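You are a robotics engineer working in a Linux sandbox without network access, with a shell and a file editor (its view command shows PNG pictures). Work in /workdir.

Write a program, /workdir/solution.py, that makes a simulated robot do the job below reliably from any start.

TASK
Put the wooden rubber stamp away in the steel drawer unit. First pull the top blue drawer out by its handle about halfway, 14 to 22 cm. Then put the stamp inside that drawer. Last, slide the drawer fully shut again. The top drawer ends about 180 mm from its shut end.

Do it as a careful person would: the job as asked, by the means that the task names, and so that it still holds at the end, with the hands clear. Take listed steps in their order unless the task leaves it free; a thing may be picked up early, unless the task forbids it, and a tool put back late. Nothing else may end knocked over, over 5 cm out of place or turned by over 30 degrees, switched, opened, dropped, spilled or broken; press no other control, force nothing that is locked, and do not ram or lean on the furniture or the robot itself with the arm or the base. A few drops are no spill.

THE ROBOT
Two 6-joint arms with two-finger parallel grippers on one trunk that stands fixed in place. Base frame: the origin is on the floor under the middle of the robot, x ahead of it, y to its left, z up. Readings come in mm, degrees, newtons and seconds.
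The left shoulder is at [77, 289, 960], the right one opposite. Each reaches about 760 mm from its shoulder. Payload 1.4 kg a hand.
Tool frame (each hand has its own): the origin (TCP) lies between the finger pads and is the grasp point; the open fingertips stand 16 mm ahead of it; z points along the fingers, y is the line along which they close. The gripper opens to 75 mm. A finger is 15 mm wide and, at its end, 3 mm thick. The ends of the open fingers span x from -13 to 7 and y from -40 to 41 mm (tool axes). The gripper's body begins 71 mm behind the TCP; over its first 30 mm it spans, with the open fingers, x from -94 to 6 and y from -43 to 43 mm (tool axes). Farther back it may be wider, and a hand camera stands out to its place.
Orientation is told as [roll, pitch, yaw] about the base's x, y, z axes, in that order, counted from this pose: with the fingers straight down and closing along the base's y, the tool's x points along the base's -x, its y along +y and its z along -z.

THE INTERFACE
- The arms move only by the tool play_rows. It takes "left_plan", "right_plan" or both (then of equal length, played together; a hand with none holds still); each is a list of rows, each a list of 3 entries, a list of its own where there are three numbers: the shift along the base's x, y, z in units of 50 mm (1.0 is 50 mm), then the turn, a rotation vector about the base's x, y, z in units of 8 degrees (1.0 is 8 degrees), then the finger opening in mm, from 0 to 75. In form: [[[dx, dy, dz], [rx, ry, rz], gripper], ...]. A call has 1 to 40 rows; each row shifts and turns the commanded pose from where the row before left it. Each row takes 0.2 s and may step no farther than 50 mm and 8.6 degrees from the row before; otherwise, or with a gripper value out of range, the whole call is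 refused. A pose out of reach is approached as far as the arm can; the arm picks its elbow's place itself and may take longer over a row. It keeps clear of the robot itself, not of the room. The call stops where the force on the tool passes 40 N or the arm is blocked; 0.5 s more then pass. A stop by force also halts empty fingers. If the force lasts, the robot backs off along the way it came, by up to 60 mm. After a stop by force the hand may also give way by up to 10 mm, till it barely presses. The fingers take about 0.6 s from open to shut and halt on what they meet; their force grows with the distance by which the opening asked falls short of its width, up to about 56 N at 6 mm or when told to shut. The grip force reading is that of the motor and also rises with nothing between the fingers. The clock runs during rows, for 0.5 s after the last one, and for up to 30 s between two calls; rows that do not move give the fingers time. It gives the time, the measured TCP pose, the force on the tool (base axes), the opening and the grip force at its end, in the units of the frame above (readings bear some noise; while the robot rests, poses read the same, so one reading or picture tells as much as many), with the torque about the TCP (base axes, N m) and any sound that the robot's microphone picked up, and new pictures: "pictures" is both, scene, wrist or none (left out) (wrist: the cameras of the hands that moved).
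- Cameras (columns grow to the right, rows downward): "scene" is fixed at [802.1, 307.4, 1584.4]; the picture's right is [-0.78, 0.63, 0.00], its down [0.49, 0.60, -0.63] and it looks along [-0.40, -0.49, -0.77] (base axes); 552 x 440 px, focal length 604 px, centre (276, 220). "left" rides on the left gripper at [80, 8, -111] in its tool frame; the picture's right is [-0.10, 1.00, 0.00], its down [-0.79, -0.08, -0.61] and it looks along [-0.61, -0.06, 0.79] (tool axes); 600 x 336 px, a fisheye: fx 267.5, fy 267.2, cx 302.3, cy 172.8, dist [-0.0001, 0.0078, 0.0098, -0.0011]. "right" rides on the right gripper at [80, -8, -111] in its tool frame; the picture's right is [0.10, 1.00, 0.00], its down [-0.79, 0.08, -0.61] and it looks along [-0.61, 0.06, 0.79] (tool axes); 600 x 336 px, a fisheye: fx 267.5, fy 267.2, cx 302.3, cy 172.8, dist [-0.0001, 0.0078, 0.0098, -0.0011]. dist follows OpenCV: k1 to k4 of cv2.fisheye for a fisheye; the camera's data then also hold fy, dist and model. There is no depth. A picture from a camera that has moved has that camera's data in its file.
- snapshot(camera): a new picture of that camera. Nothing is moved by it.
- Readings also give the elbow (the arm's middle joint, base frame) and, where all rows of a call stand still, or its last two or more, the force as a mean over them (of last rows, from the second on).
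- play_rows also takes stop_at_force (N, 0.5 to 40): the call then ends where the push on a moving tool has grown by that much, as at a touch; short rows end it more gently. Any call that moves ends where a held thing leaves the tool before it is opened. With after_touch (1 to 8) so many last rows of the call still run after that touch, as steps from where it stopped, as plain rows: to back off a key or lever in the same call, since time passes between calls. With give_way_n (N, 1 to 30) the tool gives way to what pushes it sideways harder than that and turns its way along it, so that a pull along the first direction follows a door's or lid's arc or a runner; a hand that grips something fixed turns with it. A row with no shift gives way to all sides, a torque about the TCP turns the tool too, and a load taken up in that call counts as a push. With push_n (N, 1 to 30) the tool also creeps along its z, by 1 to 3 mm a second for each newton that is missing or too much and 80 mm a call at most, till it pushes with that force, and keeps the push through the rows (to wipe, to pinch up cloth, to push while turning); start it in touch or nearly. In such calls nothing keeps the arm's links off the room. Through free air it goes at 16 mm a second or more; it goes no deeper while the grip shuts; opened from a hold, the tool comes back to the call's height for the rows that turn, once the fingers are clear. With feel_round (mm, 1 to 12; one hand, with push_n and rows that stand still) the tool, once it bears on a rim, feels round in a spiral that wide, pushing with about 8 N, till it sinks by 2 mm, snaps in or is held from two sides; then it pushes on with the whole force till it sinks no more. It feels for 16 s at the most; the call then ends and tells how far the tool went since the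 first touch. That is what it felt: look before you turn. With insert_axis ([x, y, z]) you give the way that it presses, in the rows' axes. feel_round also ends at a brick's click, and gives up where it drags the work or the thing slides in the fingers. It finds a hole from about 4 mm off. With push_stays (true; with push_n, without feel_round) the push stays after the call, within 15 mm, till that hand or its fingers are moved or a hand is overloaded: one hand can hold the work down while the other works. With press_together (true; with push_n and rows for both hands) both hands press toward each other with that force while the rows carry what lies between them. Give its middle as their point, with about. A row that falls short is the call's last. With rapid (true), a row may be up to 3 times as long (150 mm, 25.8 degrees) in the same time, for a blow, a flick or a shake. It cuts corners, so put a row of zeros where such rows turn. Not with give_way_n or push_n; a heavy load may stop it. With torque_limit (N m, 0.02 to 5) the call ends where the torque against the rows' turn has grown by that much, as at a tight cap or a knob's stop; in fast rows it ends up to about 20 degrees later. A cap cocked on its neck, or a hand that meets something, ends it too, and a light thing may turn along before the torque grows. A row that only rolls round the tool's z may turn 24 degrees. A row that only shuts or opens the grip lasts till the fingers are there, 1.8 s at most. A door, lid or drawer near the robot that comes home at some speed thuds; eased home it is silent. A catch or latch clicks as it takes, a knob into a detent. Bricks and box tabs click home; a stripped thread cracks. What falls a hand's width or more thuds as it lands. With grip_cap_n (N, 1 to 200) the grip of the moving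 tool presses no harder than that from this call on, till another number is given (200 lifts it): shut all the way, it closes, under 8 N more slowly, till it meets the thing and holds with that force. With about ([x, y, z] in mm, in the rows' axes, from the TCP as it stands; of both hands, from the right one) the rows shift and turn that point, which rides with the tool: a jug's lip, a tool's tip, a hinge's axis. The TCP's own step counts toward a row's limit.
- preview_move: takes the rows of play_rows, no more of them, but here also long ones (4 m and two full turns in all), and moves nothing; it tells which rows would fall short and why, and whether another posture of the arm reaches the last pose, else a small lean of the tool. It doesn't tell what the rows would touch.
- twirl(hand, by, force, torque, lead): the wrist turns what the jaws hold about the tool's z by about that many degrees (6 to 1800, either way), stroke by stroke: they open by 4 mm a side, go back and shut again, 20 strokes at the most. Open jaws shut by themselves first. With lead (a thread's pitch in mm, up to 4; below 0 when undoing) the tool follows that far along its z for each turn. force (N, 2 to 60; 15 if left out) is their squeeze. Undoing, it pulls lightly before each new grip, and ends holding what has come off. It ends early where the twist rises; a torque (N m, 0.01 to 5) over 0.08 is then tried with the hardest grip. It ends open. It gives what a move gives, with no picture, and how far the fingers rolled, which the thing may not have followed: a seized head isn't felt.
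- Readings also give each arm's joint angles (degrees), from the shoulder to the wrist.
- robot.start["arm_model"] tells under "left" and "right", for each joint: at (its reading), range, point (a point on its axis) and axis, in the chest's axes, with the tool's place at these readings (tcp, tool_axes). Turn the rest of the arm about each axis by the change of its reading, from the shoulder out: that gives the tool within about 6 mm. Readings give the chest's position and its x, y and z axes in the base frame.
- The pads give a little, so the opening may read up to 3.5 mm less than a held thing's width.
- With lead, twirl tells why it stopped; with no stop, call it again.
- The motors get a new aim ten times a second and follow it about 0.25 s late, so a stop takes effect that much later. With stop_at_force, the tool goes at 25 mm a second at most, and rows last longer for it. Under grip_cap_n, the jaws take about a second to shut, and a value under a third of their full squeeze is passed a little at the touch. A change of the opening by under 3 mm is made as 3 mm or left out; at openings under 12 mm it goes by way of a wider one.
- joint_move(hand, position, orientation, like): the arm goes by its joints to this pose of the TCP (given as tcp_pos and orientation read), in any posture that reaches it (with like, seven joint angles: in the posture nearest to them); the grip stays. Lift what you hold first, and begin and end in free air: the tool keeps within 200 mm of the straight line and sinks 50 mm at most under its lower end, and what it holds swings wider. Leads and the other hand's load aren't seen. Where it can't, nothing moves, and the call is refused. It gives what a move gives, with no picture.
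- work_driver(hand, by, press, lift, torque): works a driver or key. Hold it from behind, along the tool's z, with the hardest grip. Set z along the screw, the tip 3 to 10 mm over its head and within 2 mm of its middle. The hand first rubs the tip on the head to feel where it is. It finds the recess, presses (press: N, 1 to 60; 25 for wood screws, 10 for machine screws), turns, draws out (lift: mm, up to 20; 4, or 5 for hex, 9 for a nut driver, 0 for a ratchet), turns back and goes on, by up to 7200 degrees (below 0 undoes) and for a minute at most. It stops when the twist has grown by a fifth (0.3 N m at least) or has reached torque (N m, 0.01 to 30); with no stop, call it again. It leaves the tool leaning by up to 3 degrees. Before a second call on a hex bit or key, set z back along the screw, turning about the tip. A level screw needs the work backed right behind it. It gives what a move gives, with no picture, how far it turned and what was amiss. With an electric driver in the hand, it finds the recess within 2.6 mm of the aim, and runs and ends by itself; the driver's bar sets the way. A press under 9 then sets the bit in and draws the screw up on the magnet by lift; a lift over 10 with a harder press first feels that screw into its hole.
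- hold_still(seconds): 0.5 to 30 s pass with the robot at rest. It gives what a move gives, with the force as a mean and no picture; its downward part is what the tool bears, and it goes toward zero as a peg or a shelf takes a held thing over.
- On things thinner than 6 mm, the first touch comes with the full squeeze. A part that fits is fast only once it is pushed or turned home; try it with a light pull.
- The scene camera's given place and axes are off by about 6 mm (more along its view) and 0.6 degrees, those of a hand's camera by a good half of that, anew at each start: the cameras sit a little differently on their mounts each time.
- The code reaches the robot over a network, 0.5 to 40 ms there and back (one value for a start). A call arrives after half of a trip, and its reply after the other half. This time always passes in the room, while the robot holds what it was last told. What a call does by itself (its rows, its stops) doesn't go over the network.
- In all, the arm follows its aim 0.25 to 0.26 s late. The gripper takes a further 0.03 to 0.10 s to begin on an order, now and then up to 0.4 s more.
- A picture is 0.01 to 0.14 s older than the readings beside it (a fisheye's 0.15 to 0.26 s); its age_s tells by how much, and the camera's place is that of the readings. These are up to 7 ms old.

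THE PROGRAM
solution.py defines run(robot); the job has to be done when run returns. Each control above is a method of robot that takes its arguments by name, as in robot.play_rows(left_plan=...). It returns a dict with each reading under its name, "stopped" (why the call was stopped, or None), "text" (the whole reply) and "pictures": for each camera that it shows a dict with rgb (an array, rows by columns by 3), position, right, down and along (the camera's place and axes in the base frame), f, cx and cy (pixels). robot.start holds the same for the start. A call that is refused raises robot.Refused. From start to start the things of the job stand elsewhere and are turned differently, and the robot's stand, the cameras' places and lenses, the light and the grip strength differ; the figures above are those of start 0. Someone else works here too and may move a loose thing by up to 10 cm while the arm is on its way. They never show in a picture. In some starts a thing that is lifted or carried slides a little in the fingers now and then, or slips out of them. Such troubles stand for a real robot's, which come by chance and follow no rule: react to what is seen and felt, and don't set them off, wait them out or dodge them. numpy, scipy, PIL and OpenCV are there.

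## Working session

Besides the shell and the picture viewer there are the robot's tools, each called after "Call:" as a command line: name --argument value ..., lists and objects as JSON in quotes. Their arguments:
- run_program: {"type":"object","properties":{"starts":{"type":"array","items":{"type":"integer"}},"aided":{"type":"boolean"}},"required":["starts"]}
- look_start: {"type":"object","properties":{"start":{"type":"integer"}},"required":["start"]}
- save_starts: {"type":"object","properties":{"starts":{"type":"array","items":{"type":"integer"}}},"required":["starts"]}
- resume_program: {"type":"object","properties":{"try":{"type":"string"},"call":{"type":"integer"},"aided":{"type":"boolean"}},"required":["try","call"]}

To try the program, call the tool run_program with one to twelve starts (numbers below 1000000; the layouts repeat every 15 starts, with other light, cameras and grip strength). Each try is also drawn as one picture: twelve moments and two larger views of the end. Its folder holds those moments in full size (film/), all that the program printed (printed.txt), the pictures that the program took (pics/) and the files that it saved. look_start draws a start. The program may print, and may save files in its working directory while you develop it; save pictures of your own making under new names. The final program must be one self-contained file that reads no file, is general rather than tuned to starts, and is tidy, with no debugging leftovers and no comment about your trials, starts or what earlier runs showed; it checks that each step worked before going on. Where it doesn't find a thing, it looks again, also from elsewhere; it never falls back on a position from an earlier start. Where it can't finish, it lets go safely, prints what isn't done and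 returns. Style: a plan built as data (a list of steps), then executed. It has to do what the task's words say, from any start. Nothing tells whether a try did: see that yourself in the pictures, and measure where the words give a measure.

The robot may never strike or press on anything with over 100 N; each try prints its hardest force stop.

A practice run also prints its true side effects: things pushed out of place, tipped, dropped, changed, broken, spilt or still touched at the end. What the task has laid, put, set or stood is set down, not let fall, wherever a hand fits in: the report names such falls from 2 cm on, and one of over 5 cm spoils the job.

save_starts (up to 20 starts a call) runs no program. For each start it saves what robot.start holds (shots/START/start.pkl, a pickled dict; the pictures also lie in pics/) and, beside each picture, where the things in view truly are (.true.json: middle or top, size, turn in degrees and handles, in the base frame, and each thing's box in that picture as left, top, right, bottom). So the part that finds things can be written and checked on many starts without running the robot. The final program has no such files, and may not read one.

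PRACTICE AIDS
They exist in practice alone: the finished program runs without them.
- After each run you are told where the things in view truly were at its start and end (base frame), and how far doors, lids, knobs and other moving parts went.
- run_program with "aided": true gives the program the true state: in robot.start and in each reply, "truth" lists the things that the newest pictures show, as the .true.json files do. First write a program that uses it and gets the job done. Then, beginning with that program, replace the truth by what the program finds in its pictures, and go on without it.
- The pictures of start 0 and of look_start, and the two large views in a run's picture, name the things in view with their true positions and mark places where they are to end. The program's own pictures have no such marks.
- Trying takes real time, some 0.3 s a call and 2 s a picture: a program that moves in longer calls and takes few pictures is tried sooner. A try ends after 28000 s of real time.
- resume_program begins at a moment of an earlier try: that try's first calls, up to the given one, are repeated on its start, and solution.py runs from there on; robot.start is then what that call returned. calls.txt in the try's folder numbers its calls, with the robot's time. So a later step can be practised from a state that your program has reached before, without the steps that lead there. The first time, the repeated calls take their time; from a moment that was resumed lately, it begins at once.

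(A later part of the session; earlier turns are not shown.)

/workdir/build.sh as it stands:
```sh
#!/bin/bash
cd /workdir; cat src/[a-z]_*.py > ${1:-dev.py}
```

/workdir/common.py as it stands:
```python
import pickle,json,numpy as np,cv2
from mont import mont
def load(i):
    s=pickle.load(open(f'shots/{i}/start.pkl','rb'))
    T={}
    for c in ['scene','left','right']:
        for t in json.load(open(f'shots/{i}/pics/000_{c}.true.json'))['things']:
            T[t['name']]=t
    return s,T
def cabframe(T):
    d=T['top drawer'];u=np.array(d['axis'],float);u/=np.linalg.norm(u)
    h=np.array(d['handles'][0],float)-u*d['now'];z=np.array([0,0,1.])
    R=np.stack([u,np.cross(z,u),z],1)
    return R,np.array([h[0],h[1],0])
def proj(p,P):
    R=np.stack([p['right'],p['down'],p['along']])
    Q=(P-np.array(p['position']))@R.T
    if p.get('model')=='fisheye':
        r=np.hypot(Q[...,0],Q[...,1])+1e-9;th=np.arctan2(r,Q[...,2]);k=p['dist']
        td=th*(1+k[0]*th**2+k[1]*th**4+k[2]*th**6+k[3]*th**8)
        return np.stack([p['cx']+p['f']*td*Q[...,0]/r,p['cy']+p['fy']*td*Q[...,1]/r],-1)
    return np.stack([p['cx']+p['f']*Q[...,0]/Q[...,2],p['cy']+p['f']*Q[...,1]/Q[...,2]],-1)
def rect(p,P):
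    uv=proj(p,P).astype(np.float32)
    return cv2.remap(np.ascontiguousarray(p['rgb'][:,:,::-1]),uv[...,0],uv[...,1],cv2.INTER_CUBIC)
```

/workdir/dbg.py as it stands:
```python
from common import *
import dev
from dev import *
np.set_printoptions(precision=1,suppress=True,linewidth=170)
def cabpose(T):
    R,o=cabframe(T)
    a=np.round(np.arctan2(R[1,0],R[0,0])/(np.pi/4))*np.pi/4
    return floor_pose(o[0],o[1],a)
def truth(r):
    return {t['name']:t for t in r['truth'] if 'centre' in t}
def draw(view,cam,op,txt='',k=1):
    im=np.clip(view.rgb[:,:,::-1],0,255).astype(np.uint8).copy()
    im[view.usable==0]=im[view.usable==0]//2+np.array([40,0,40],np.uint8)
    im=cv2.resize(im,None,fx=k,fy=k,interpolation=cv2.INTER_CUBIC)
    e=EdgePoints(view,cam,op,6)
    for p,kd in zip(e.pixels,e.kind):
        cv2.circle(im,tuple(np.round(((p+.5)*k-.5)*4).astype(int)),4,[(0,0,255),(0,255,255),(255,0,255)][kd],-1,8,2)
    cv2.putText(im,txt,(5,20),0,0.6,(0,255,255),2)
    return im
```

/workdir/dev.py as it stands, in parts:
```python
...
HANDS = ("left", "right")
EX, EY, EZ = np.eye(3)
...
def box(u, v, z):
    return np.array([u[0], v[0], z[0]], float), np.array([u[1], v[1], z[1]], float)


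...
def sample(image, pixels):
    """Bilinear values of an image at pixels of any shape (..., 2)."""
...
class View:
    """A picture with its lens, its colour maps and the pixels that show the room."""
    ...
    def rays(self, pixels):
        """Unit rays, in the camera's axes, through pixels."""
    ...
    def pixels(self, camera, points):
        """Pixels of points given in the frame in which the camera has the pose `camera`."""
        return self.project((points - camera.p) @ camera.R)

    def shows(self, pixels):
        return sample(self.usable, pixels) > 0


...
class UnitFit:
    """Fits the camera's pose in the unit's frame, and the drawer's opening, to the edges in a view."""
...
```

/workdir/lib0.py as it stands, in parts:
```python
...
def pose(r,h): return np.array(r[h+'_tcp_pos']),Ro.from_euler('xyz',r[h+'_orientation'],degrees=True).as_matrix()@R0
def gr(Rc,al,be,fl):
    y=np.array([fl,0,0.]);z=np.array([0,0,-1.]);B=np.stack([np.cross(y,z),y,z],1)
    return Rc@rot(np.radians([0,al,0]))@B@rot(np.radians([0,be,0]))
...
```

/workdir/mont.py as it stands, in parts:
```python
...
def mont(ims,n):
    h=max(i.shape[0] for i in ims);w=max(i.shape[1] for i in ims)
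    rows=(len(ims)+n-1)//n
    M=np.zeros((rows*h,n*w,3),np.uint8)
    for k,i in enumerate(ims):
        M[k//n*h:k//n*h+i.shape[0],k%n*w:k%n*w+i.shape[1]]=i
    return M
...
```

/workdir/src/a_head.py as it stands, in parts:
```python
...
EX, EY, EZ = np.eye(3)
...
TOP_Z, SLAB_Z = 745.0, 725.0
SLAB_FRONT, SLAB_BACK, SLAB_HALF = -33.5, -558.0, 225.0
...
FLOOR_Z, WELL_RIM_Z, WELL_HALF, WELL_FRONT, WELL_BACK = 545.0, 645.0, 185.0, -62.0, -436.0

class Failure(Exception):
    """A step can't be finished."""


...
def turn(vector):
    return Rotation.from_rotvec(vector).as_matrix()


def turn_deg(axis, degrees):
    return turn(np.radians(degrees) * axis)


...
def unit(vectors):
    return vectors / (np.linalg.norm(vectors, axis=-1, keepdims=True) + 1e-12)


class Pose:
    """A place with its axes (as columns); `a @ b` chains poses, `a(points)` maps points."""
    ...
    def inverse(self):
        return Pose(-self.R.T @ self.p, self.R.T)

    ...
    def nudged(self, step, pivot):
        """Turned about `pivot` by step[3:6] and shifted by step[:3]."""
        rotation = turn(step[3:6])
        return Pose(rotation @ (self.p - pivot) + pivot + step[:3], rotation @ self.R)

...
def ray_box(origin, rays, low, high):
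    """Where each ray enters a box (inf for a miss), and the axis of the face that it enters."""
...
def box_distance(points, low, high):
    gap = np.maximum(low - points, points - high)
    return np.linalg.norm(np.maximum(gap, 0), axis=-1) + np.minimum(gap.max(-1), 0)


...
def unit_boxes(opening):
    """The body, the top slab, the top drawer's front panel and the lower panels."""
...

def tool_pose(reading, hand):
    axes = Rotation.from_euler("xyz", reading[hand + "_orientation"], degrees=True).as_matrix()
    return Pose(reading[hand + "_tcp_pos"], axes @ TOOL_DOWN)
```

```bash
cd /workdir; cat > src/g_arm.py <<'E'
# ---------------------------------------------------------------- the arms

class Arm:
    """Closed-form kinematics. Angles: heading, shoulder, elbow, wrist pitch, wrist yaw, roll."""

    def __init__(self, start, hand):
        model = start["arm_model"][hand]
        chest = Pose(start["chest position"], np.array(start["chest axes"]).T)
        base, shoulder, _, elbow, wrist, on_yaw, on_roll = chest(model["point"])
        tool = chest @ Pose(model["tcp"], np.array(model["tool_axes"]).T)
        yaw_axis = chest.R @ model["axis"][5]
        centre = on_roll + tool.R[:, 2] * ((on_yaw - on_roll) @ tool.R[:, 2])
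        centre = on_yaw + yaw_axis * ((centre - on_yaw) @ yaw_axis)
        self.base = np.array([base[0], base[1], shoulder[2]])
        self.lead = np.linalg.norm((shoulder - base)[:2])
        self.upper, self.fore, self.neck = (np.linalg.norm(link) for link in
                                            (elbow - shoulder, wrist - elbow, centre - wrist))
        self.crank = np.radians(model["at"][3]) - np.arccos(unit(elbow - shoulder) @ unit(wrist - elbow))
        self.centre = tool.inverse()(centre)
        limits = np.radians(model["range"])[[0, 1, 3, 4, 5, 6]]
        limits[0] = np.radians((-140, 140))
        limits[2, 0] = self.crank
        limits[4] -= limits[4].mean()
        self.limits = limits

    def solve(self, places, axes):
        """Joint angles for tool poses, and the degrees left to the nearest joint limit (below 0: no reach)."""
        centre = places + axes @ self.centre - self.base
        heading = np.arctan2(centre[..., 1], centre[..., 0])
        ahead, aside = self._plane(heading)
        x, z = axes[..., 0], axes[..., 2]
        pitch = np.arctan2((z * ahead).sum(-1), z[..., 2]) % (2 * np.pi)
        out = (centre * ahead).sum(-1) - self.lead - self.neck * np.sin(pitch)
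        up = centre[..., 2] - self.neck * np.cos(pitch)
        cosine = (out ** 2 + up ** 2 - self.upper ** 2 - self.fore ** 2) / (2 * self.upper * self.fore)
        bend = np.arccos(np.clip(cosine, -1, 1))
        shoulder = np.arctan2(out, up) - np.arctan2(self.fore * np.sin(bend), self.upper + self.fore * np.cos(bend))
        elbow = bend + self.crank
        crest = self._along(ahead, pitch - np.pi / 2)
        angles = np.stack([heading, shoulder, elbow, pitch - shoulder - elbow,
                           np.arcsin(np.clip((z * aside).sum(-1), -1, 1)),
                           np.arctan2(-(x * np.cross(z, crest)).sum(-1), -(x * crest).sum(-1))], -1)
        return angles, np.where(cosine < 1, self.slack(angles), -90 * cosine)

    def slack(self, angles):
        room = np.degrees(np.minimum(angles - self.limits[:, 0], self.limits[:, 1] - angles))
        return (room * (1, 1, 0.5, 1, 1, 1)).min(-1)

    @staticmethod
    def _plane(heading):
        ahead = np.stack([np.cos(heading), np.sin(heading), 0 * heading], -1)
        return ahead, np.cross(EZ, ahead)

    @staticmethod
    def _along(ahead, angle):
        return np.sin(angle)[..., None] * ahead + np.cos(angle)[..., None] * EZ

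    def forward(self, angles):
        """The tool's places and axes, and the arm's links as spheres (centres, radii)."""
        heading, shoulder, elbow, wrist, yaw, roll = np.moveaxis(angles, -1, 0)
        ahead, aside = self._plane(heading)
        at_shoulder = self.base + self.lead * ahead
        at_elbow = at_shoulder + self.upper * self._along(ahead, shoulder)
        at_wrist = at_elbow + self.fore * self._along(ahead, shoulder + elbow - self.crank)
        pitch = shoulder + elbow + wrist
        neck, crest = self._along(ahead, pitch), self._along(ahead, pitch - np.pi / 2)
        centre = at_wrist + self.neck * neck
        z = np.cos(yaw)[..., None] * neck + np.sin(yaw)[..., None] * aside
        x = -np.cos(roll)[..., None] * crest - np.sin(roll)[..., None] * np.cross(z, crest)
        axes = np.stack([x, np.cross(z, x), z], -1)
        forearm = at_elbow + 60 * self._along(ahead, shoulder + elbow - np.pi / 2)
        links = [(at_shoulder + share * (at_elbow - at_shoulder), 28) for share in (0.45, 0.7)]
        links += [(forearm + share * (at_wrist - forearm), 28) for share in (0.2, 0.4, 0.6, 0.8)]
        links += [(at_elbow, 42), (forearm, 40), (at_wrist, 40)]
        links += [(centre + crest * out, 31) for out in (45, 62, 78)]
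        links += [(centre + z * down, 30) for down in (-22, 0, 25, 50, 68)]
        return (centre - axes @ self.centre, axes,
                np.stack([link[0] for link in links], -2), np.array([link[1] for link in links], float))


def gripper_spheres(width):
    """The gripper with its camera as spheres in the tool frame (centres, radii), without the fingertips."""
    parts = [(90, 0, -116, 19), (60, 0, -116, 7), (30, 0, -116, 7)]
    for side in (1, -1):
        finger = side * (width / 2 + 18)
        parts += [(x, finger, -62, 8) for x in (3, -28, -56, -84)] + [(-30, side * (width / 2 + 8), -35, 7)]
        parts += [(x, side * 36, z, 7) for x in (0, -44, -87) for z in (-78, -94)]
    parts = np.array(parts, float)
    return parts[:, :3], parts[:, 3]


def stand_distance(points):
    """How far points are from the robot's own platform, column and mast."""
    return np.min([box_distance(points, *part) for part in (
        box((-110, 150), (-430, 430), (785, 850)), box((-70, 70), (-70, 70), (0, 800)),
        box((-90, 0), (-40, 40), (850, 1600)))], 0)


E
./build.sh; cat > k1.py <<'E'
from dbg import *
from lib0 import gr
s,T=load(6);C=cabpose(T)
A={h:Arm(s,h) for h in HANDS}
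for h in HANDS:
    t=tool_pose(s,h);q,sl=A[h].solve(t.p,t.R);print(np.degrees(q),s[h+'_joint angles'],sl,A[h].centre,A[h].neck,np.degrees(A[h].crank))
    p,R,c,r=A[h].forward(q);print(p-t.p,np.abs(R-t.R).max())
for h,fl,al,be,op in[('left',-1,0,0,178),('left',-1,5,0,162),('left',-1,10,0,145),('left',-1,15,0,130),('left',-1,20,0,111),('left',-1,5,20,171),('left',-1,5,-20,150),('left',-1,10,45,185),('left',-1,10,-45,115),('right',1,5,0,162),('right',1,10,0,148),('right',1,15,0,134),('right',1,20,0,119),('right',1,5,20,175),('right',1,5,-20,155),('right',1,10,-45,126),('left',1,10,45,128)]:
    R=gr(C.R,al,be,fl);q,sl=A[h].solve(C((op,0,632)),R);p,R,c,r=A[h].forward(q)
    d=stand_distance(c)-r;g,gr_=gripper_spheres(30);d2=stand_distance(g@R.T+p)-gr_
    print(h,fl,al,be,op,round(float(sl)),d.min().round(),d.argmin(),c[d.argmin()],d2.min().round())
E
python3 k1.py
```

```text
[-21.7  21.8  85.2  73.   -0.4 -21.6] [21.8, 21.8, 0.0, 85.3, 73.0, 89.6, 21.7] 15.007210642457446 [ -44.     0.  -166.3] 74.08816791885091 13.78183721107276
[ 0. -0.  0.] 1.1102230246251565e-16
[42.6 14.2 81.7 83.8  0.5 42.5] [42.6, 14.1, 0.0, 81.7, 83.7, 89.5, 42.5] 4.195663475224608 [ -43.9   -0.  -166.3] 73.9622995676245 13.733986969655282
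[0. 0. 0.] 2.220446049250313e-16
left -1 0 0 178 26 23.0 8 [209.   36.  872.3] 51.0
left -1 5 0 162 25 23.0 8 [208.9  38.8 871.6] 56.0
left -1 10 0 145 25 23.0 8 [209.9  41.6 869.5] 63.0
left -1 15 0 130 25 21.0 8 [209.   44.5 866. ] 68.0
left -1 20 0 111 25 23.0 8 [212.1  47.7 861. ] 78.0
left -1 5 20 171 36 22.0 12 [201.9 -25.8 793.2] 37.0
left -1 5 -20 150 18 22.0 8 [207.2 114.2 872.8] 49.0
left -1 10 45 185 22 14.0 4 [190.  -77.4 861.4] 9.0
left -1 10 -45 115 14 21.0 8 [210.5 192.  838.1] 65.0
right 1 5 0 162 32 24.0 8 [209.8 121.9 871.6] 56.0
right 1 10 0 148 33 22.0 8 [208.7 119.8 869.6] 60.0
right 1 15 0 134 33 20.0 8 [207.8 117.7 866.3] 65.0
right 1 20 0 119 33 19.0 8 [208.1 115.5 861.7] 71.0
right 1 5 20 175 5 16.0 8 [206.1 200.2 843. ] 33.0
right 1 5 -20 155 35 21.0 8 [206.9  40.8 872. ] 46.0
right 1 10 -45 126 26 19.0 8 [208.9 -50.6 831.7] 56.0
left 1 10 45 128 1 22.0 8 [211.6 241.2 782.5] 65.0
```

```bash
cd /workdir; cat > k2.py <<'E'
from dbg import *
from lib0 import gr
import itertools
for i in[6,1,13,12,11]:
  s,T=load(i);C=cabpose(T)
  A={h:Arm(s,h) for h in HANDS}
  G=list(itertools.product((1,-1),range(6,91,3),range(-70,71,10),(-45,0,45)))
  R=np.array([gr(C.R,a,b,f) for f,a,b,v in G])
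  for op in([0,165,180,195] if i==6 else [0,185]):
    P=C(np.array([(op,v,632) for f,a,b,v in G]))
    for h in HANDS:
        q,sl=A[h].solve(P,R);p,_,c,r=A[h].forward(q);g,rg=gripper_spheres(28)
        c=np.concatenate([c,p[:,None]+g@R.transpose(0,2,1)],1);r=np.r_[r,rg]
        d1=(stand_distance(c)-r).min(1)-22;cu=C.inverse()(c)
        d2=np.min([box_distance(cu,*b)-r for b in unit_boxes(op)],0).min(1)
        sc=np.min([sl,d1,d2*1.5],0)
        for k in np.argsort(-sc)[:2]:print(i,op,h,G[k],round(sl[k]),round(d1[k]),round(d2[k]),np.degrees(q[k]).round())
E
python3 k2.py
```

```text
6 0 left (-1, 39, 10, 45) 40 66 30 [-56.  71.  95.  -1.  38.  36.]
6 0 left (-1, 36, 10, 45) 40 73 28 [-55.  70.  94.   3.  35.  36.]
6 0 right (1, 27, -10, 45) 40 79 27 [ 54.  67.  94.  -6. -15. -41.]
6 0 right (1, 30, -20, 0) 40 67 29 [ 56.  68.  94. -16. -12. -42.]
6 165 left (-1, 6, 10, -45) 25 -2 0 [-59.  56. 125.   4.  10.  30.]
6 165 left (-1, 6, 10, 0) 30 -2 0 [-63.  59. 114.  13.  10.  25.]
6 165 right (1, 6, 10, 45) 33 -2 0 [ 70.  71.  79.  37.  -9. -19.]
6 165 right (1, 6, 10, 0) 23 -2 0 [ 72.  80.  60.  49.  -9. -17.]
6 180 left (-1, 6, 30, 45) 30 -8 -4 [-71.  79.  74.  54.  14.  14.]
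6 180 left (-1, 9, 40, 0) 30 -6 -6 [-70.  82.  76.  58.  19.  10.]
6 180 right (1, 6, 30, 45) 9 -8 -4 [ 74.  97.  32.  79. -13. -12.]
6 180 right (1, 6, 20, 45) 24 -13 -2 [ 73.  81.  62.  55. -11. -14.]
6 195 left (-1, 6, 50, 0) 12 -13 -9 [-72.  94.  59.  76.  18.   8.]
6 195 left (-1, 6, 50, -45) 25 -12 -9 [-69.  87.  77.  63.  19.   9.]
6 195 right (-1, 27, 60, 45) -23 -21 -15 [  57.  100.  128. -111.   17.  141.]
6 195 right (-1, 57, 70, -45) -21 -23 -16 [  65.  104.  106. -109.    8.  120.]
1 0 left (-1, 33, 0, 0) 40 103 30 [-48.  69.  94.  -7.  24.  47.]
1 0 left (-1, 33, -10, 45) 40 103 32 [-49.  69.  94. -13.  17.  48.]
1 0 right (1, 42, 0, 45) 40 91 36 [ 51.  71.  95. -16. -31. -47.]
1 0 right (1, 42, -10, 0) 40 84 39 [ 53.  72.  94. -22. -25. -49.]
1 185 left (-1, 12, 10, 0) 37 10 6 [-65.  64. 100.  20.  15.  23.]
1 185 left (-1, 12, 10, 45) 36 10 6 [-68.  69.  86.  30.  15.  21.]
1 185 right (1, 12, 10, -45) 24 10 6 [ 70.  79.  61.  45. -15. -18.]
1 185 right (1, 12, 10, 0) 33 10 6 [ 68.  71.  80.  34. -15. -20.]
13 0 left (-1, 51, -20, 0) 40 60 49 [-55.  77.  94. -41.  24.  55.]
13 0 left (-1, 48, -20, 0) 40 66 46 [-55.  75.  94. -37.  22.  54.]
13 0 right (1, 36, 0, -45) 40 102 32 [ 49.  69.  95. -10. -26. -47.]
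13 0 right (1, 36, 10, 0) 40 100 28 [ 47.  70.  94.  -3. -33. -46.]
13 185 left (-1, 12, 10, -45) 34 10 6 [-68.  70.  82.  32.  15.  20.]
13 185 left (-1, 12, 10, 0) 25 11 6 [-70.  78.  63.  44.  15.  18.]
13 185 right (1, 12, 10, 45) 27 10 6 [ 58.  57. 122.   3. -15. -30.]
13 185 right (1, 12, 10, 0) 32 10 6 [ 62.  60. 111.  12. -15. -26.]
12 0 left (-1, 24, -10, 45) 35 46 23 [-57.  62. 105. -13.  -5.  79.]
12 0 left (1, 30, 10, -45) 35 109 24 [-31.  66. 106. -19. -17. -78.]
12 0 right (1, 48, -10, 45) 39 41 44 [ 59.  71.  96.  14. -49.  10.]
12 0 right (1, 27, -10, 0) 39 85 27 [ 51.  67.  92.  13. -28.   2.]
12 185 left (1, 60, 30, -45) 21 34 22 [ -4.  84. 133. -67. -60. -49.]
12 185 left (1, 57, 30, -45) 21 35 20 [ -5.  81. 134. -62. -58. -48.]
12 185 right (1, 15, -10, -45) 20 21 13 [ 68.  81.  55.  41. -18.  21.]
12 185 right (1, 18, -10, -45) 19 21 16 [ 69.  83.  51.  44. -20.  22.]
11 0 left (1, 48, -20, 0) 28 29 46 [-66.  84.  69. -25.   2. -74.]
11 0 left (1, 51, -20, 0) 28 27 49 [-66.  85.  71. -30.   1. -75.]
11 0 right (1, 39, 10, -45) 40 78 30 [ 18.  71.  95.  39. -32.  29.]
11 0 right (1, 54, 0, -45) 40 79 44 [ 26.  76.  93.  41. -47.  39.]
11 185 left (1, 42, 10, 0) 40 43 32 [-46.  72.  95. -12. -36. -50.]
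11 185 left (1, 42, 0, -45) 40 67 36 [-43.  72.  95. -18. -29. -52.]
11 185 right (1, 33, -20, -45) 40 60 32 [ 49.  67.  94.  30. -36.  47.]
11 185 right (1, 39, -30, -45) 40 67 36 [ 54.  69.  95.  28. -46.  48.]
```

```bash
cd /workdir; cat > t2.py <<'E'
from dbg import *
ims=[]
for i in range(20):
    s,T=load(i);C=cabpose(T).inverse();y0=np.degrees(np.arctan2(C.R[1,0],C.R[0,0]))
    o=f'{i}'
    for n in['rubber stamp','red reject tray','spray bottle','spray bottle trigger']:
        if n in T:o+=f"  {n[:3] if 'trig' not in n else 'trg'} {C(T[n]['centre'])[:2].round()} {(T[n].get('yaw',-y0)+y0)%360:.0f}"
    if i<15:print(o)
    if 'spray bottle' in T:
        v=View(s,'scene');b=np.array(T['spray bottle']['centre']);b[2]=745
        d=unit((b-v.camera.p)*(1,1,0));r=np.cross(d,EZ)
        Z,A=np.meshgrid(np.arange(300,-20,-1.),np.arange(-90,90,1.),indexing='ij')
        im=sample(v.rgb,v.pixels(v.camera,b+A[...,None]*r+Z[...,None]*EZ))[:,:,::-1].clip(0,255).astype(np.uint8).copy()
        for z in range(0,300,50):im[300-z,::4]=(0,255,255)
        ims.append(im)
cv2.imwrite('t.png',mont(ims,9))
for i in[0,2,4,5,6,8,13,17]:
  s,T=load(i);o=''
  for c in['scene','left','right']:
    v=View(s,c);p=v.pixels(v.camera,np.array(T['rubber stamp']['centre'],float));
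    m=np.zeros(v.usable.shape,np.uint8);cv2.circle(m,tuple(p.astype(int)),35,1,-1)
    m=cv2.erode((m&(v.blue_green<-.2)&v.usable).astype(np.uint8),np.ones((3,3)))>0
    if m.sum()>30:o+=f' {c[0]} GR{np.percentile(-v.green_red[m]*100,[5,50,95]).round()} BG{np.percentile(-v.blue_green[m]*100,[5,50,95]).round()}'
  print(i,o)
E
python3 t2.py
```

```text
0  rub [-150. -107.] 163
1  rub [-147.  114.] 294  red [-327.   -0.] 90  spr [-337. -175.] 180  trg [-300. -175.] 0
2  rub [-292.  -21.] 75  spr [-486. -175.] 180  trg [-449. -175.] 0
3  rub [-243.  165.] 298  red [-433.  134.] 90  trg [-406.  -41.] 0
4  rub [-116.  -36.] 179  red [-433.   83.] 90  spr [-442.  -92.] 180  trg [-406.  -92.] 0
5  rub [-158.   16.] 30  red [-400.   -0.] 90
6  rub [-104.  120.] 335  red [-333.   -0.] 90  spr [-342. -175.] 180  trg [-306. -175.] 0
7  rub [-127.   57.] 253
8  rub [-227.  -81.] 8
9  rub [-289.   77.] 302
10  rub [-68.  96.] 101  red [-433.   70.] 90  trg [-406. -105.] 0
11  rub [-161.   -2.] 266  red [-351.   -0.] 90  spr [-361. -175.] 180  trg [-325. -175.] 0
12  rub [-81. 105.] 208  red [-433.   93.] 90  trg [-406.  -82.] 0
13  rub [-184.   30.] 85
14  rub [-218.  -62.] 311
0  s GR[24. 29. 33.] BG[31. 39. 44.] r GR[24. 26. 27.] BG[27. 28. 30.]
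2  s GR[26. 29. 35.] BG[31. 39. 47.] l GR[28. 32. 36.] BG[34. 43. 49.]
4  s GR[27. 30. 36.] BG[36. 42. 49.] l GR[28. 32. 37.] BG[33. 39. 47.] r GR[25. 28. 33.] BG[27. 32. 43.]
5  s GR[28. 32. 36.] BG[36. 44. 50.] l GR[28. 31. 38.] BG[32. 39. 46.] r GR[25. 29. 35.] BG[25. 35. 44.]
6  s GR[23. 27. 30.] BG[28. 34. 40.] l GR[28. 33. 37.] BG[35. 42. 49.] r GR[26. 30. 34.] BG[33. 40. 48.]
8  s GR[24. 28. 34.] BG[27. 37. 46.] r GR[23. 28. 35.] BG[25. 35. 45.]
13  s GR[26. 28. 34.] BG[29. 35. 42.] l GR[27. 31. 35.] BG[32. 39. 44.] r GR[27. 30. 32.] BG[34. 39. 43.]
17  s GR[26. 30. 39.] BG[28. 39. 46.] l GR[29. 34. 38.] BG[35. 43. 48.]
```

View /workdir/t.png

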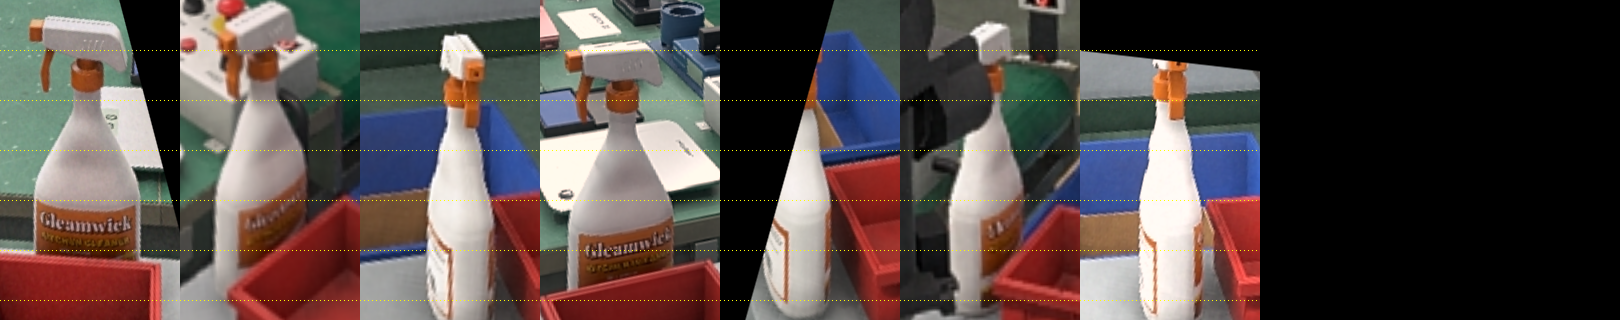

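```bash
cd /workdir; python3 - <<'E'
s=open('src/a_head.py').read()
s=s.replace('''

class Failure''','''
# The stamp, in its own frame: the origin is the middle of the knob, z points up the grip, x along the block.
KNOB_RADIUS, KNOB_HEIGHT, BLOCK_HALF = 16.0, 62.0, (31.0, 13.5)


class Failure''',1)
open('src/a_head.py','w').write(s)
E
cat > src/e_stamp.py <<'E'
# ---------------------------------------------------------------- finding the stamp

def ring(radius, z, count=16):
    angles = np.arange(count) * 2 * np.pi / count
    return np.stack([radius * np.cos(angles), radius * np.sin(angles), np.full(count, float(z))], -1)


def stamp_parts():
    """The wooden block, neck and knob, each as the corners of a convex body."""
    block = np.array(list(itertools.product(*((-half, half) for half in BLOCK_HALF), (-59, -44))))
    knob = [ring(KNOB_RADIUS * np.cos(up), KNOB_RADIUS * np.sin(up), 20) for up in np.radians(range(-30, 91, 15))]
    return [block, np.vstack([ring(8, -44), ring(7, -26)]), np.vstack(knob + [ring(7, -26)])]


STAMP_PARTS = stamp_parts()
STAMP_POINTS = np.vstack(STAMP_PARTS + [STAMP_PARTS[0] - 3 * EZ * (STAMP_PARTS[0][:, 2:] < -50)])
STAMP_MIDDLE = np.array([0.0, 0.0, -28.0])
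RESTS = {"standing": np.eye(3), "on its side": turn_deg(EX, 87), "on its end": turn_deg(EY, 72) @ np.eye(3)}


def wood_share(view):
    """Per pixel, from 0 to 1: how much it has the colour of the stamp's wood."""
    warm, yellow = -view.green_red, -view.blue_green
    wooden = (warm > 0.35 * yellow) & (warm < 1.45 * yellow) & (warm < 0.5) & (yellow < 0.72)
    return (np.clip((warm + yellow - 0.13) / 0.34, 0, 1) * wooden).astype(np.float32)


class StampFit:
    """Matches the stamp's outline with one patch of wood colour in a view."""

    def __init__(self, view, camera, wood, patch, seen):
        self.view, self.camera = view, camera
        rows, columns = np.nonzero(patch)
        self.middle = np.array([columns.mean(), rows.mean()])
        margin = int(1.2 * np.sqrt(len(rows))) + 6
        self.corner = np.maximum([columns.min() - margin, rows.min() - margin], 0)
        window = np.s_[self.corner[1]:rows.max() + margin, self.corner[0]:columns.max() + margin]
        self.zoom = int(np.clip(90 / np.sqrt(len(rows)), 1, 4))
        self.wood, self.seen = (cv2.resize(layer[window].astype(np.float32), None, fx=self.zoom, fy=self.zoom)
                                for layer in (wood * cv2.dilate(patch, np.ones((5, 5), np.uint8)), seen))
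        self.wood *= self.seen
        self.area = self.wood.sum()

    def outline(self, stamp):
        drawn = np.zeros(self.wood.shape, np.uint8)
        for part in STAMP_PARTS:
            pixels = (self.view.pixels(self.camera, stamp(part)) - self.corner + 0.5) * self.zoom - 0.5
            cv2.fillConvexPoly(drawn, cv2.convexHull(np.round(pixels * 8).astype(np.int32)), 1, cv2.LINE_8, 3)
        return drawn > 0

    def overlap(self, stamp):
        drawn = self.outline(stamp)
        common = self.wood[drawn].sum()
        return common / (self.seen[drawn].sum() + self.area - common + 1e-6)

    def share_seen(self, stamp):
        return float(sample(self.seen, (self.view.pixels(self.camera, stamp(STAMP_POINTS)) - self.corner) * self.zoom).mean())

    def resting(self, support_z, rest, yaw):
        """The stamp at rest on a level surface, with its middle under the middle of the patch."""
        axes = turn(yaw * EZ) @ rest
        middle = axes @ STAMP_MIDDLE
        height = support_z - (STAMP_POINTS @ axes.T)[:, 2].min() + middle[2]
        ray = self.camera.R @ self.view.rays(self.middle)
        return Pose(self.camera.p + ray * (height - self.camera.p[2]) / min(ray[2], -1e-3) - middle, axes)

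    def refine(self, stamp, moves, costs=None):
        """Pattern search along `moves` (rows of shift and turn); `costs` hold it near where it began."""
        costs = np.zeros(len(moves)) if costs is None else np.asarray(costs)

        def score(amounts):
            return self.overlap(stamp.nudged(amounts @ moves, stamp.p)) - costs @ amounts ** 2

        amounts = np.zeros(len(moves))
        best = score(amounts)
        for size in (2, 1, 0.5, 0.25, 0.12):
            for _ in range(8):
                before = best
                for step in size * np.vstack([np.eye(len(moves)), -np.eye(len(moves))]):
                    tried = score(amounts + step)
                    if tried > best:
                        best, amounts = tried, amounts + step
                if best <= before:
                    break
        return stamp.nudged(amounts @ moves, stamp.p), best

    def at_rest(self, support_z):
        """The best pose at rest on a surface: (overlap, kind of rest, pose)."""
        sight = self.camera.R @ self.view.rays(self.middle)
        moves = np.array([[3, 0, 0, 0, 0, 0], [0, 3, 0, 0, 0, 0], [0, 0, 0, 0, 0, 0.15], [*(3 * sight), 0, 0, 0]])
        found = []
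        for kind, rest in RESTS.items():
            yaws = np.radians(np.arange(0, 180 if kind == "standing" else 360, 20))
            guesses = sorted((self.resting(support_z, rest, yaw) for yaw in yaws), key=self.overlap)
            for guess in guesses[-2:]:
                stamp, overlap = self.refine(guess, moves, (0, 0, 0, 0.004))
                found.append((overlap, kind, stamp))
        return max(found, key=lambda fit: fit[0])


def wood_patches(view, camera, opening):
    """A StampFit for each of the larger patches of wood colour in a view."""
    wood = wood_share(view)
    mask = cv2.morphologyEx(((wood > 0.5) & (view.usable > 0)).astype(np.uint8), cv2.MORPH_OPEN, np.ones((2, 2)))
    robot = (view.light < np.log(75)) & (np.abs(view.blue_red) < 0.2) & (view.mount is None)
    seen = (view.usable > 0) & ~(cv2.morphologyEx(robot.astype(np.uint8), cv2.MORPH_OPEN, np.ones((7, 7))) > 0)
    count, labels, stats, _ = cv2.connectedComponentsWithStats(cv2.dilate(mask, np.ones((5, 5), np.uint8)))
    patches = [mask * (labels == label) for label in 1 + np.argsort(-stats[1:, cv2.CC_STAT_AREA])[:8]]
    return [StampFit(view, camera, wood, patch, seen) for patch in patches if patch.sum() >= 60]


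StampSighting = collections.namedtuple("StampSighting", "pose rest in_drawer overlap share_seen distance")


def find_stamp(view, camera, opening):
    """The stamp at rest on the unit's top or in its drawer, or None."""
    supports = [(False, TOP_Z, box((SLAB_BACK, SLAB_FRONT + 15), (-SLAB_HALF - 15, SLAB_HALF + 15), (0, 2000)))]
    if opening > 60:
        supports.append((True, FLOOR_Z, box((WELL_BACK + opening, WELL_FRONT + opening), (-WELL_HALF, WELL_HALF), (0, 2000))))
    found = []
    for fit in wood_patches(view, camera, opening):
        for in_drawer, support_z, region in supports:
            guess = fit.resting(support_z, np.eye(3), 0.0)
            if box_distance(guess.p, *region) > 40 or fit.overlap(guess) < 0.15:
                continue
            overlap, rest, stamp = fit.at_rest(support_z)
            middle = stamp(STAMP_MIDDLE)
            hidden = any(ray_box(camera.p, middle - camera.p, *part)[0] < 1 for part in unit_boxes(opening)[1:3])
            if overlap > 0.55 and not hidden and box_distance(middle, *region) < 0:
                found.append(StampSighting(stamp, rest, in_drawer, overlap, fit.share_seen(stamp),
                                           np.linalg.norm(stamp.p - camera.p)))
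    return max(found, key=lambda sighting: sighting.overlap * min(1, sighting.share_seen + 0.3), default=None)


E
sed -i 's/^import itertools/import collections\nimport itertools/' src/a_head.py
cat > src/f_clutter.py <<'E'
# ---------------------------------------------------------------- other things on the unit and in the drawer

def plane_grid(us, vs):
    return np.stack(np.meshgrid(us, vs, [0.0], indexing="ij"), -1)[:, :, 0]


class Clutter:
    """Gathers where the red tray and the spray bottle stand on the unit's top."""

    def __init__(self):
        self.grid = plane_grid(np.arange(SLAB_BACK, SLAB_FRONT, 6), np.arange(-SLAB_HALF, SLAB_HALF, 6))
        self.tray = np.zeros(self.grid.shape[:2], bool)
        self.bottle_votes = np.zeros(self.grid.shape[:2], np.float32)

    def add(self, view, camera):
        warm, yellow = -view.green_red, -view.blue_green
        red = (warm > 0.45) & (yellow < 0.35 * warm)
        orange = (warm > 0.35) & (yellow > 0.55) & (yellow > 0.6 * warm)
        white = (np.abs(view.blue_red) < 0.3) & (np.abs(view.blue_green) < 0.12) & (view.light > np.log(90))
        cold = view.green_red > 0.13

        def share(mask, heights):
            pixels = view.pixels(camera, self.grid[:, :, None] + np.outer(TOP_Z + np.array(heights), EZ))
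            return sample((mask & (view.usable > 0)).astype(np.float32), pixels).mean(-1)

        columns = (share(red, (6, 25, 45, 64)) > 0.9).astype(np.uint8)
        self.tray |= cv2.morphologyEx(columns, cv2.MORPH_OPEN, np.ones((4, 4))) > 0
        body = (130, 150, 170, 190)
        collar = share(cv2.dilate(orange.astype(np.uint8), np.ones((3, 3))) > 0, (212, 218, 224))
        votes = collar * share(white, body) - share(cold | red, body + (218, 255))
        self.bottle_votes += cv2.GaussianBlur(votes.astype(np.float32), (0, 0), 1.0)

    def boxes(self):
        found = []
        if self.tray.any():
            cells = self.grid[self.tray]
            found.append((cells.min(0) + (-12, -12, TOP_Z), cells.max(0) + (12, 12, TOP_Z + 72)))
        if self.bottle_votes.max() > 0.4:
            middle = self.grid.reshape(-1, 3)[self.bottle_votes.argmax()]
            found.append((middle + (-65, -50, TOP_Z), middle + (65, 50, TOP_Z + 275)))
        return found


class DrawerFloor:
    """Gathers which parts of the drawer's floor are bare, in the frame of the shut drawer."""

    CELL = 2.0

    def __init__(self):
        self.us = np.arange(WELL_FRONT - 230, WELL_FRONT, self.CELL)
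        self.vs = np.arange(-WELL_HALF, WELL_HALF, self.CELL)
        self.marks = np.zeros((len(self.us), len(self.vs)), np.float32)
        self.seen = np.zeros(self.marks.shape, bool)

    def add(self, view, camera, opening):
        points = plane_grid(self.us + opening, self.vs) + FLOOR_Z * EZ
        pixels = view.pixels(camera, points)
        seen = view.shows(pixels)
        for part in unit_boxes(opening)[1:3] + well_walls(opening):
            seen &= ray_box(camera.p, points - camera.p, *part)[0] > 1
        seen = cv2.erode(seen.astype(np.uint8), np.ones((9, 9)), borderValue=0) > 0
        light = sample(view.light, pixels)
        detail = np.abs(cv2.GaussianBlur(light, (0, 0), 0.8) - cv2.GaussianBlur(light, (0, 0), 2.0))
        marks = np.clip(detail / 0.02 - 0.75, 0, 1) * (sample(wood_share(view), pixels) < 0.2)
        self.marks = np.where(seen & ~self.seen, marks, self.marks)
        self.seen |= seen

    def crowding(self, points):
        """From 0 up: how much lies within a stamp's reach of points on the floor."""
        across = np.arange(-26, 27) * self.CELL
        disc = np.clip((52 - np.hypot(across[:, None], across)) / 18, 0, 1)
        crowd = cv2.filter2D(np.where(self.seen, self.marks, 0.03).astype(np.float32), -1, disc / disc.sum())
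        return sample(crowd, (points[..., 1::-1] - (self.vs[0], self.us[0])) / self.CELL)


E
python3 - <<'E'
s=open('/workdir/src/a_head.py').read()
s=s.replace('''def tool_pose''','''def well_walls(opening):
    """The side walls of the top drawer."""
    return [box((WELL_BACK + opening, WELL_FRONT + opening), sides, (FLOOR_Z, WELL_RIM_Z))
            for sides in ((-WELL_HALF - 4, -WELL_HALF), (WELL_HALF, WELL_HALF + 4))]


def tool_pose''',1)
open('/workdir/src/a_head.py','w').write(s)
E
./build.sh
cat > f3.py <<'E'
from dbg import *
import time,sys
for i in map(int,sys.argv[1:]):
    s,T=load(i);C=cabpose(T);t=time.time();cl=Clutter();o=f'{i}'
    for c in['scene','left','right']:
        v=View(s,c);g=C.inverse()@v.camera
        cam,_,n,sh=UnitFit(v).solve(g,0,8,.7 if c=='scene' else 3,0)
        if sh<.4 or n<40:cam=g
        cl.add(v,cam)
        f=find_stamp(v,cam,0)
        if f:o+=f' |{c[0]} {f.rest[:5]} {(C(f.pose.p)-T["rubber stamp"]["centre"]-(0,0,23)).round()} {f.overlap:.2f} {f.share_seen:.1f}'
    print(o,'\n    ',[np.r_[b[0][:2],b[1][:2]].round() if b[1][2]<900 else (b[0]+b[1])[:2].round()/2 for b in cl.boxes()],cl.bottle_votes.max().round(1),round(time.time()-t),flush=True)
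E
export OMP_NUM_THREADS=1; (python3 f3.py 0 1 2 3 4 5 6 7 8 9 > o1.txt & python3 f3.py 10 11 12 13 14 15 16 17 18 19 > o2.txt; wait); cat o1.txt o2.txt | sed 's/array//g'
```

```text
0 |s stand [-0. -2. -1.] 0.92 1.0 |r stand [ 3.  3. -1.] 0.72 0.0 
     [([-552.,  -81., -336.,  189.])] 0.2 2
1 |s stand [-2.  1. -1.] 0.90 1.0 |r stand [ 3. -1. -1.] 0.87 1.0 
     [([-414., -141., -222.,  141.]), ([-342., -171.])] 0.9 2
2 |s stand [ 2.  2. -0.] 0.83 1.0 |l stand [ 4. -2. -2.] 0.85 0.7 
     [([-570., -141., -378.,  135.]), ([-492., -171.])] 1.3 2
3 |s stand [1. 2. 0.] 0.89 1.0 |l stand [ 2. -5. -1.] 0.88 1.0 |r stand [ 1. -4. -1.] 0.91 0.3 
     [([-552.,    9., -336.,  231.]), ([-438.,  -51.])] 1.0 2
4 |s stand [-1. -3. -0.] 0.88 1.0 |l stand [ 2. -5. -1.] 0.89 1.0 |r stand [ 4. -1. -2.] 0.88 1.0 
     [([-534.,  -57., -336.,  111.]), ([-438.,  -93.])] 0.9 2
5 |s stand [-2. -1.  0.] 0.85 1.0 |l stand [ 5. -6. -1.] 0.86 1.0 |r stand [ 1. -1. -2.] 0.88 1.0 
     [([-516., -129., -300.,  153.]), ([-414., -183.])] 1.0 2
6 |s stand [-0.  1. -1.] 0.87 1.0 |l stand [ 3. -3. -1.] 0.91 1.0 |r stand [ 3. -1. -1.] 0.90 1.0 
     [([-426., -141., -240.,  141.]), ([-342., -171.])] 1.0 2
7 |s stand [ 1. -3. -0.] 0.89 1.0 |l on it [-18.  -7. -46.] 0.84 0.5 |r stand [ 1.  3. -1.] 0.89 0.5 
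     [([-570., -123., -390.,  153.])] 0.0 2
8 |s stand [ 1.  1. -1.] 0.87 1.0 |r stand [-5. -4. -1.] 0.82 0.4 
     [([-570., -141., -372.,  141.]), ([-468., -171.])] 0.8 2
9 |s stand [ 1. -6. -0.] 0.91 1.0 |r stand [-6. -2. -2.] 0.87 1.0 
     [([-546.,    3., -336.,  231.]), ([-450.,  -51.])] 1.0 2
10 |s stand [23. 26. -1.] 0.89 1.0 |l stand [ 3. -6. -2.] 0.87 1.0 |r stand [-1.  1. -1.] 0.93 1.0 
     [([-552.,  -63., -324.,  219.])] 0.0 2
11 |s stand [-0. -3.  0.] 0.90 1.0 |l stand [-0. -4. -0.] 0.89 0.4 |r stand [ 2. -4. -2.] 0.93 1.0 
     [([-456., -141., -258.,  147.]), ([-318., -177.])] 1.1 2
12 |s stand [ 0. -4. -1.] 0.90 1.0 |l stand [ 2. -3. -1.] 0.90 1.0 |r stand [-1. -0. -3.] 0.89 1.0 
     [([-552.,  -33., -336.,  231.]), ([-444.,  -81.])] 1.0 2
13 |s stand [ 1. -1. -0.] 0.93 1.0 |l stand [ 4. -3. -0.] 0.82 1.0 |r on it [ -4. -19. -46.] 0.76 0.7 
     [([-486., -129., -288.,  159.]), ([-414., -165.])] 0.6 2
14 |s stand [-1. -2. -1.] 0.90 1.0 |r stand [ 2. -0. -1.] 0.79 0.2 
     [([-522., -123., -312.,  153.])] 0.0 2
15 |s stand [ 0. -4. -0.] 0.92 1.0 |r on it [ 50.  17. -45.] 0.80 0.5 
     [([-552.,  -81., -336.,  201.])] 0.0 2
16 |s stand [-2. -0. -1.] 0.90 1.0 
     [([-414., -141., -222.,  135.]), ([-342., -171.])] 0.9 2
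17 |s stand [ 3.  1. -0.] 0.79 1.0 |l stand [ 9.  1. -0.] 0.88 0.6 
     [([-570., -135., -378.,  135.]), ([-504., -171.])] 1.2 2
18 |s stand [-1. -4.  1.] 0.92 1.0 |l stand [ 2. -4. -0.] 0.90 1.0 |r stand [-3. -0. -1.] 0.89 1.0 
     [([-552.,    9., -336.,  231.])] 0.3 2
19 |s stand [-1. -4. -0.] 0.91 1.0 |l stand [ 1. -4. -0.] 0.89 1.0 |r stand [ 3.  1. -2.] 0.91 1.0 
     [([-540.,  -51., -336.,  105.]), ([-438.,  -93.])] 1.9 2
```

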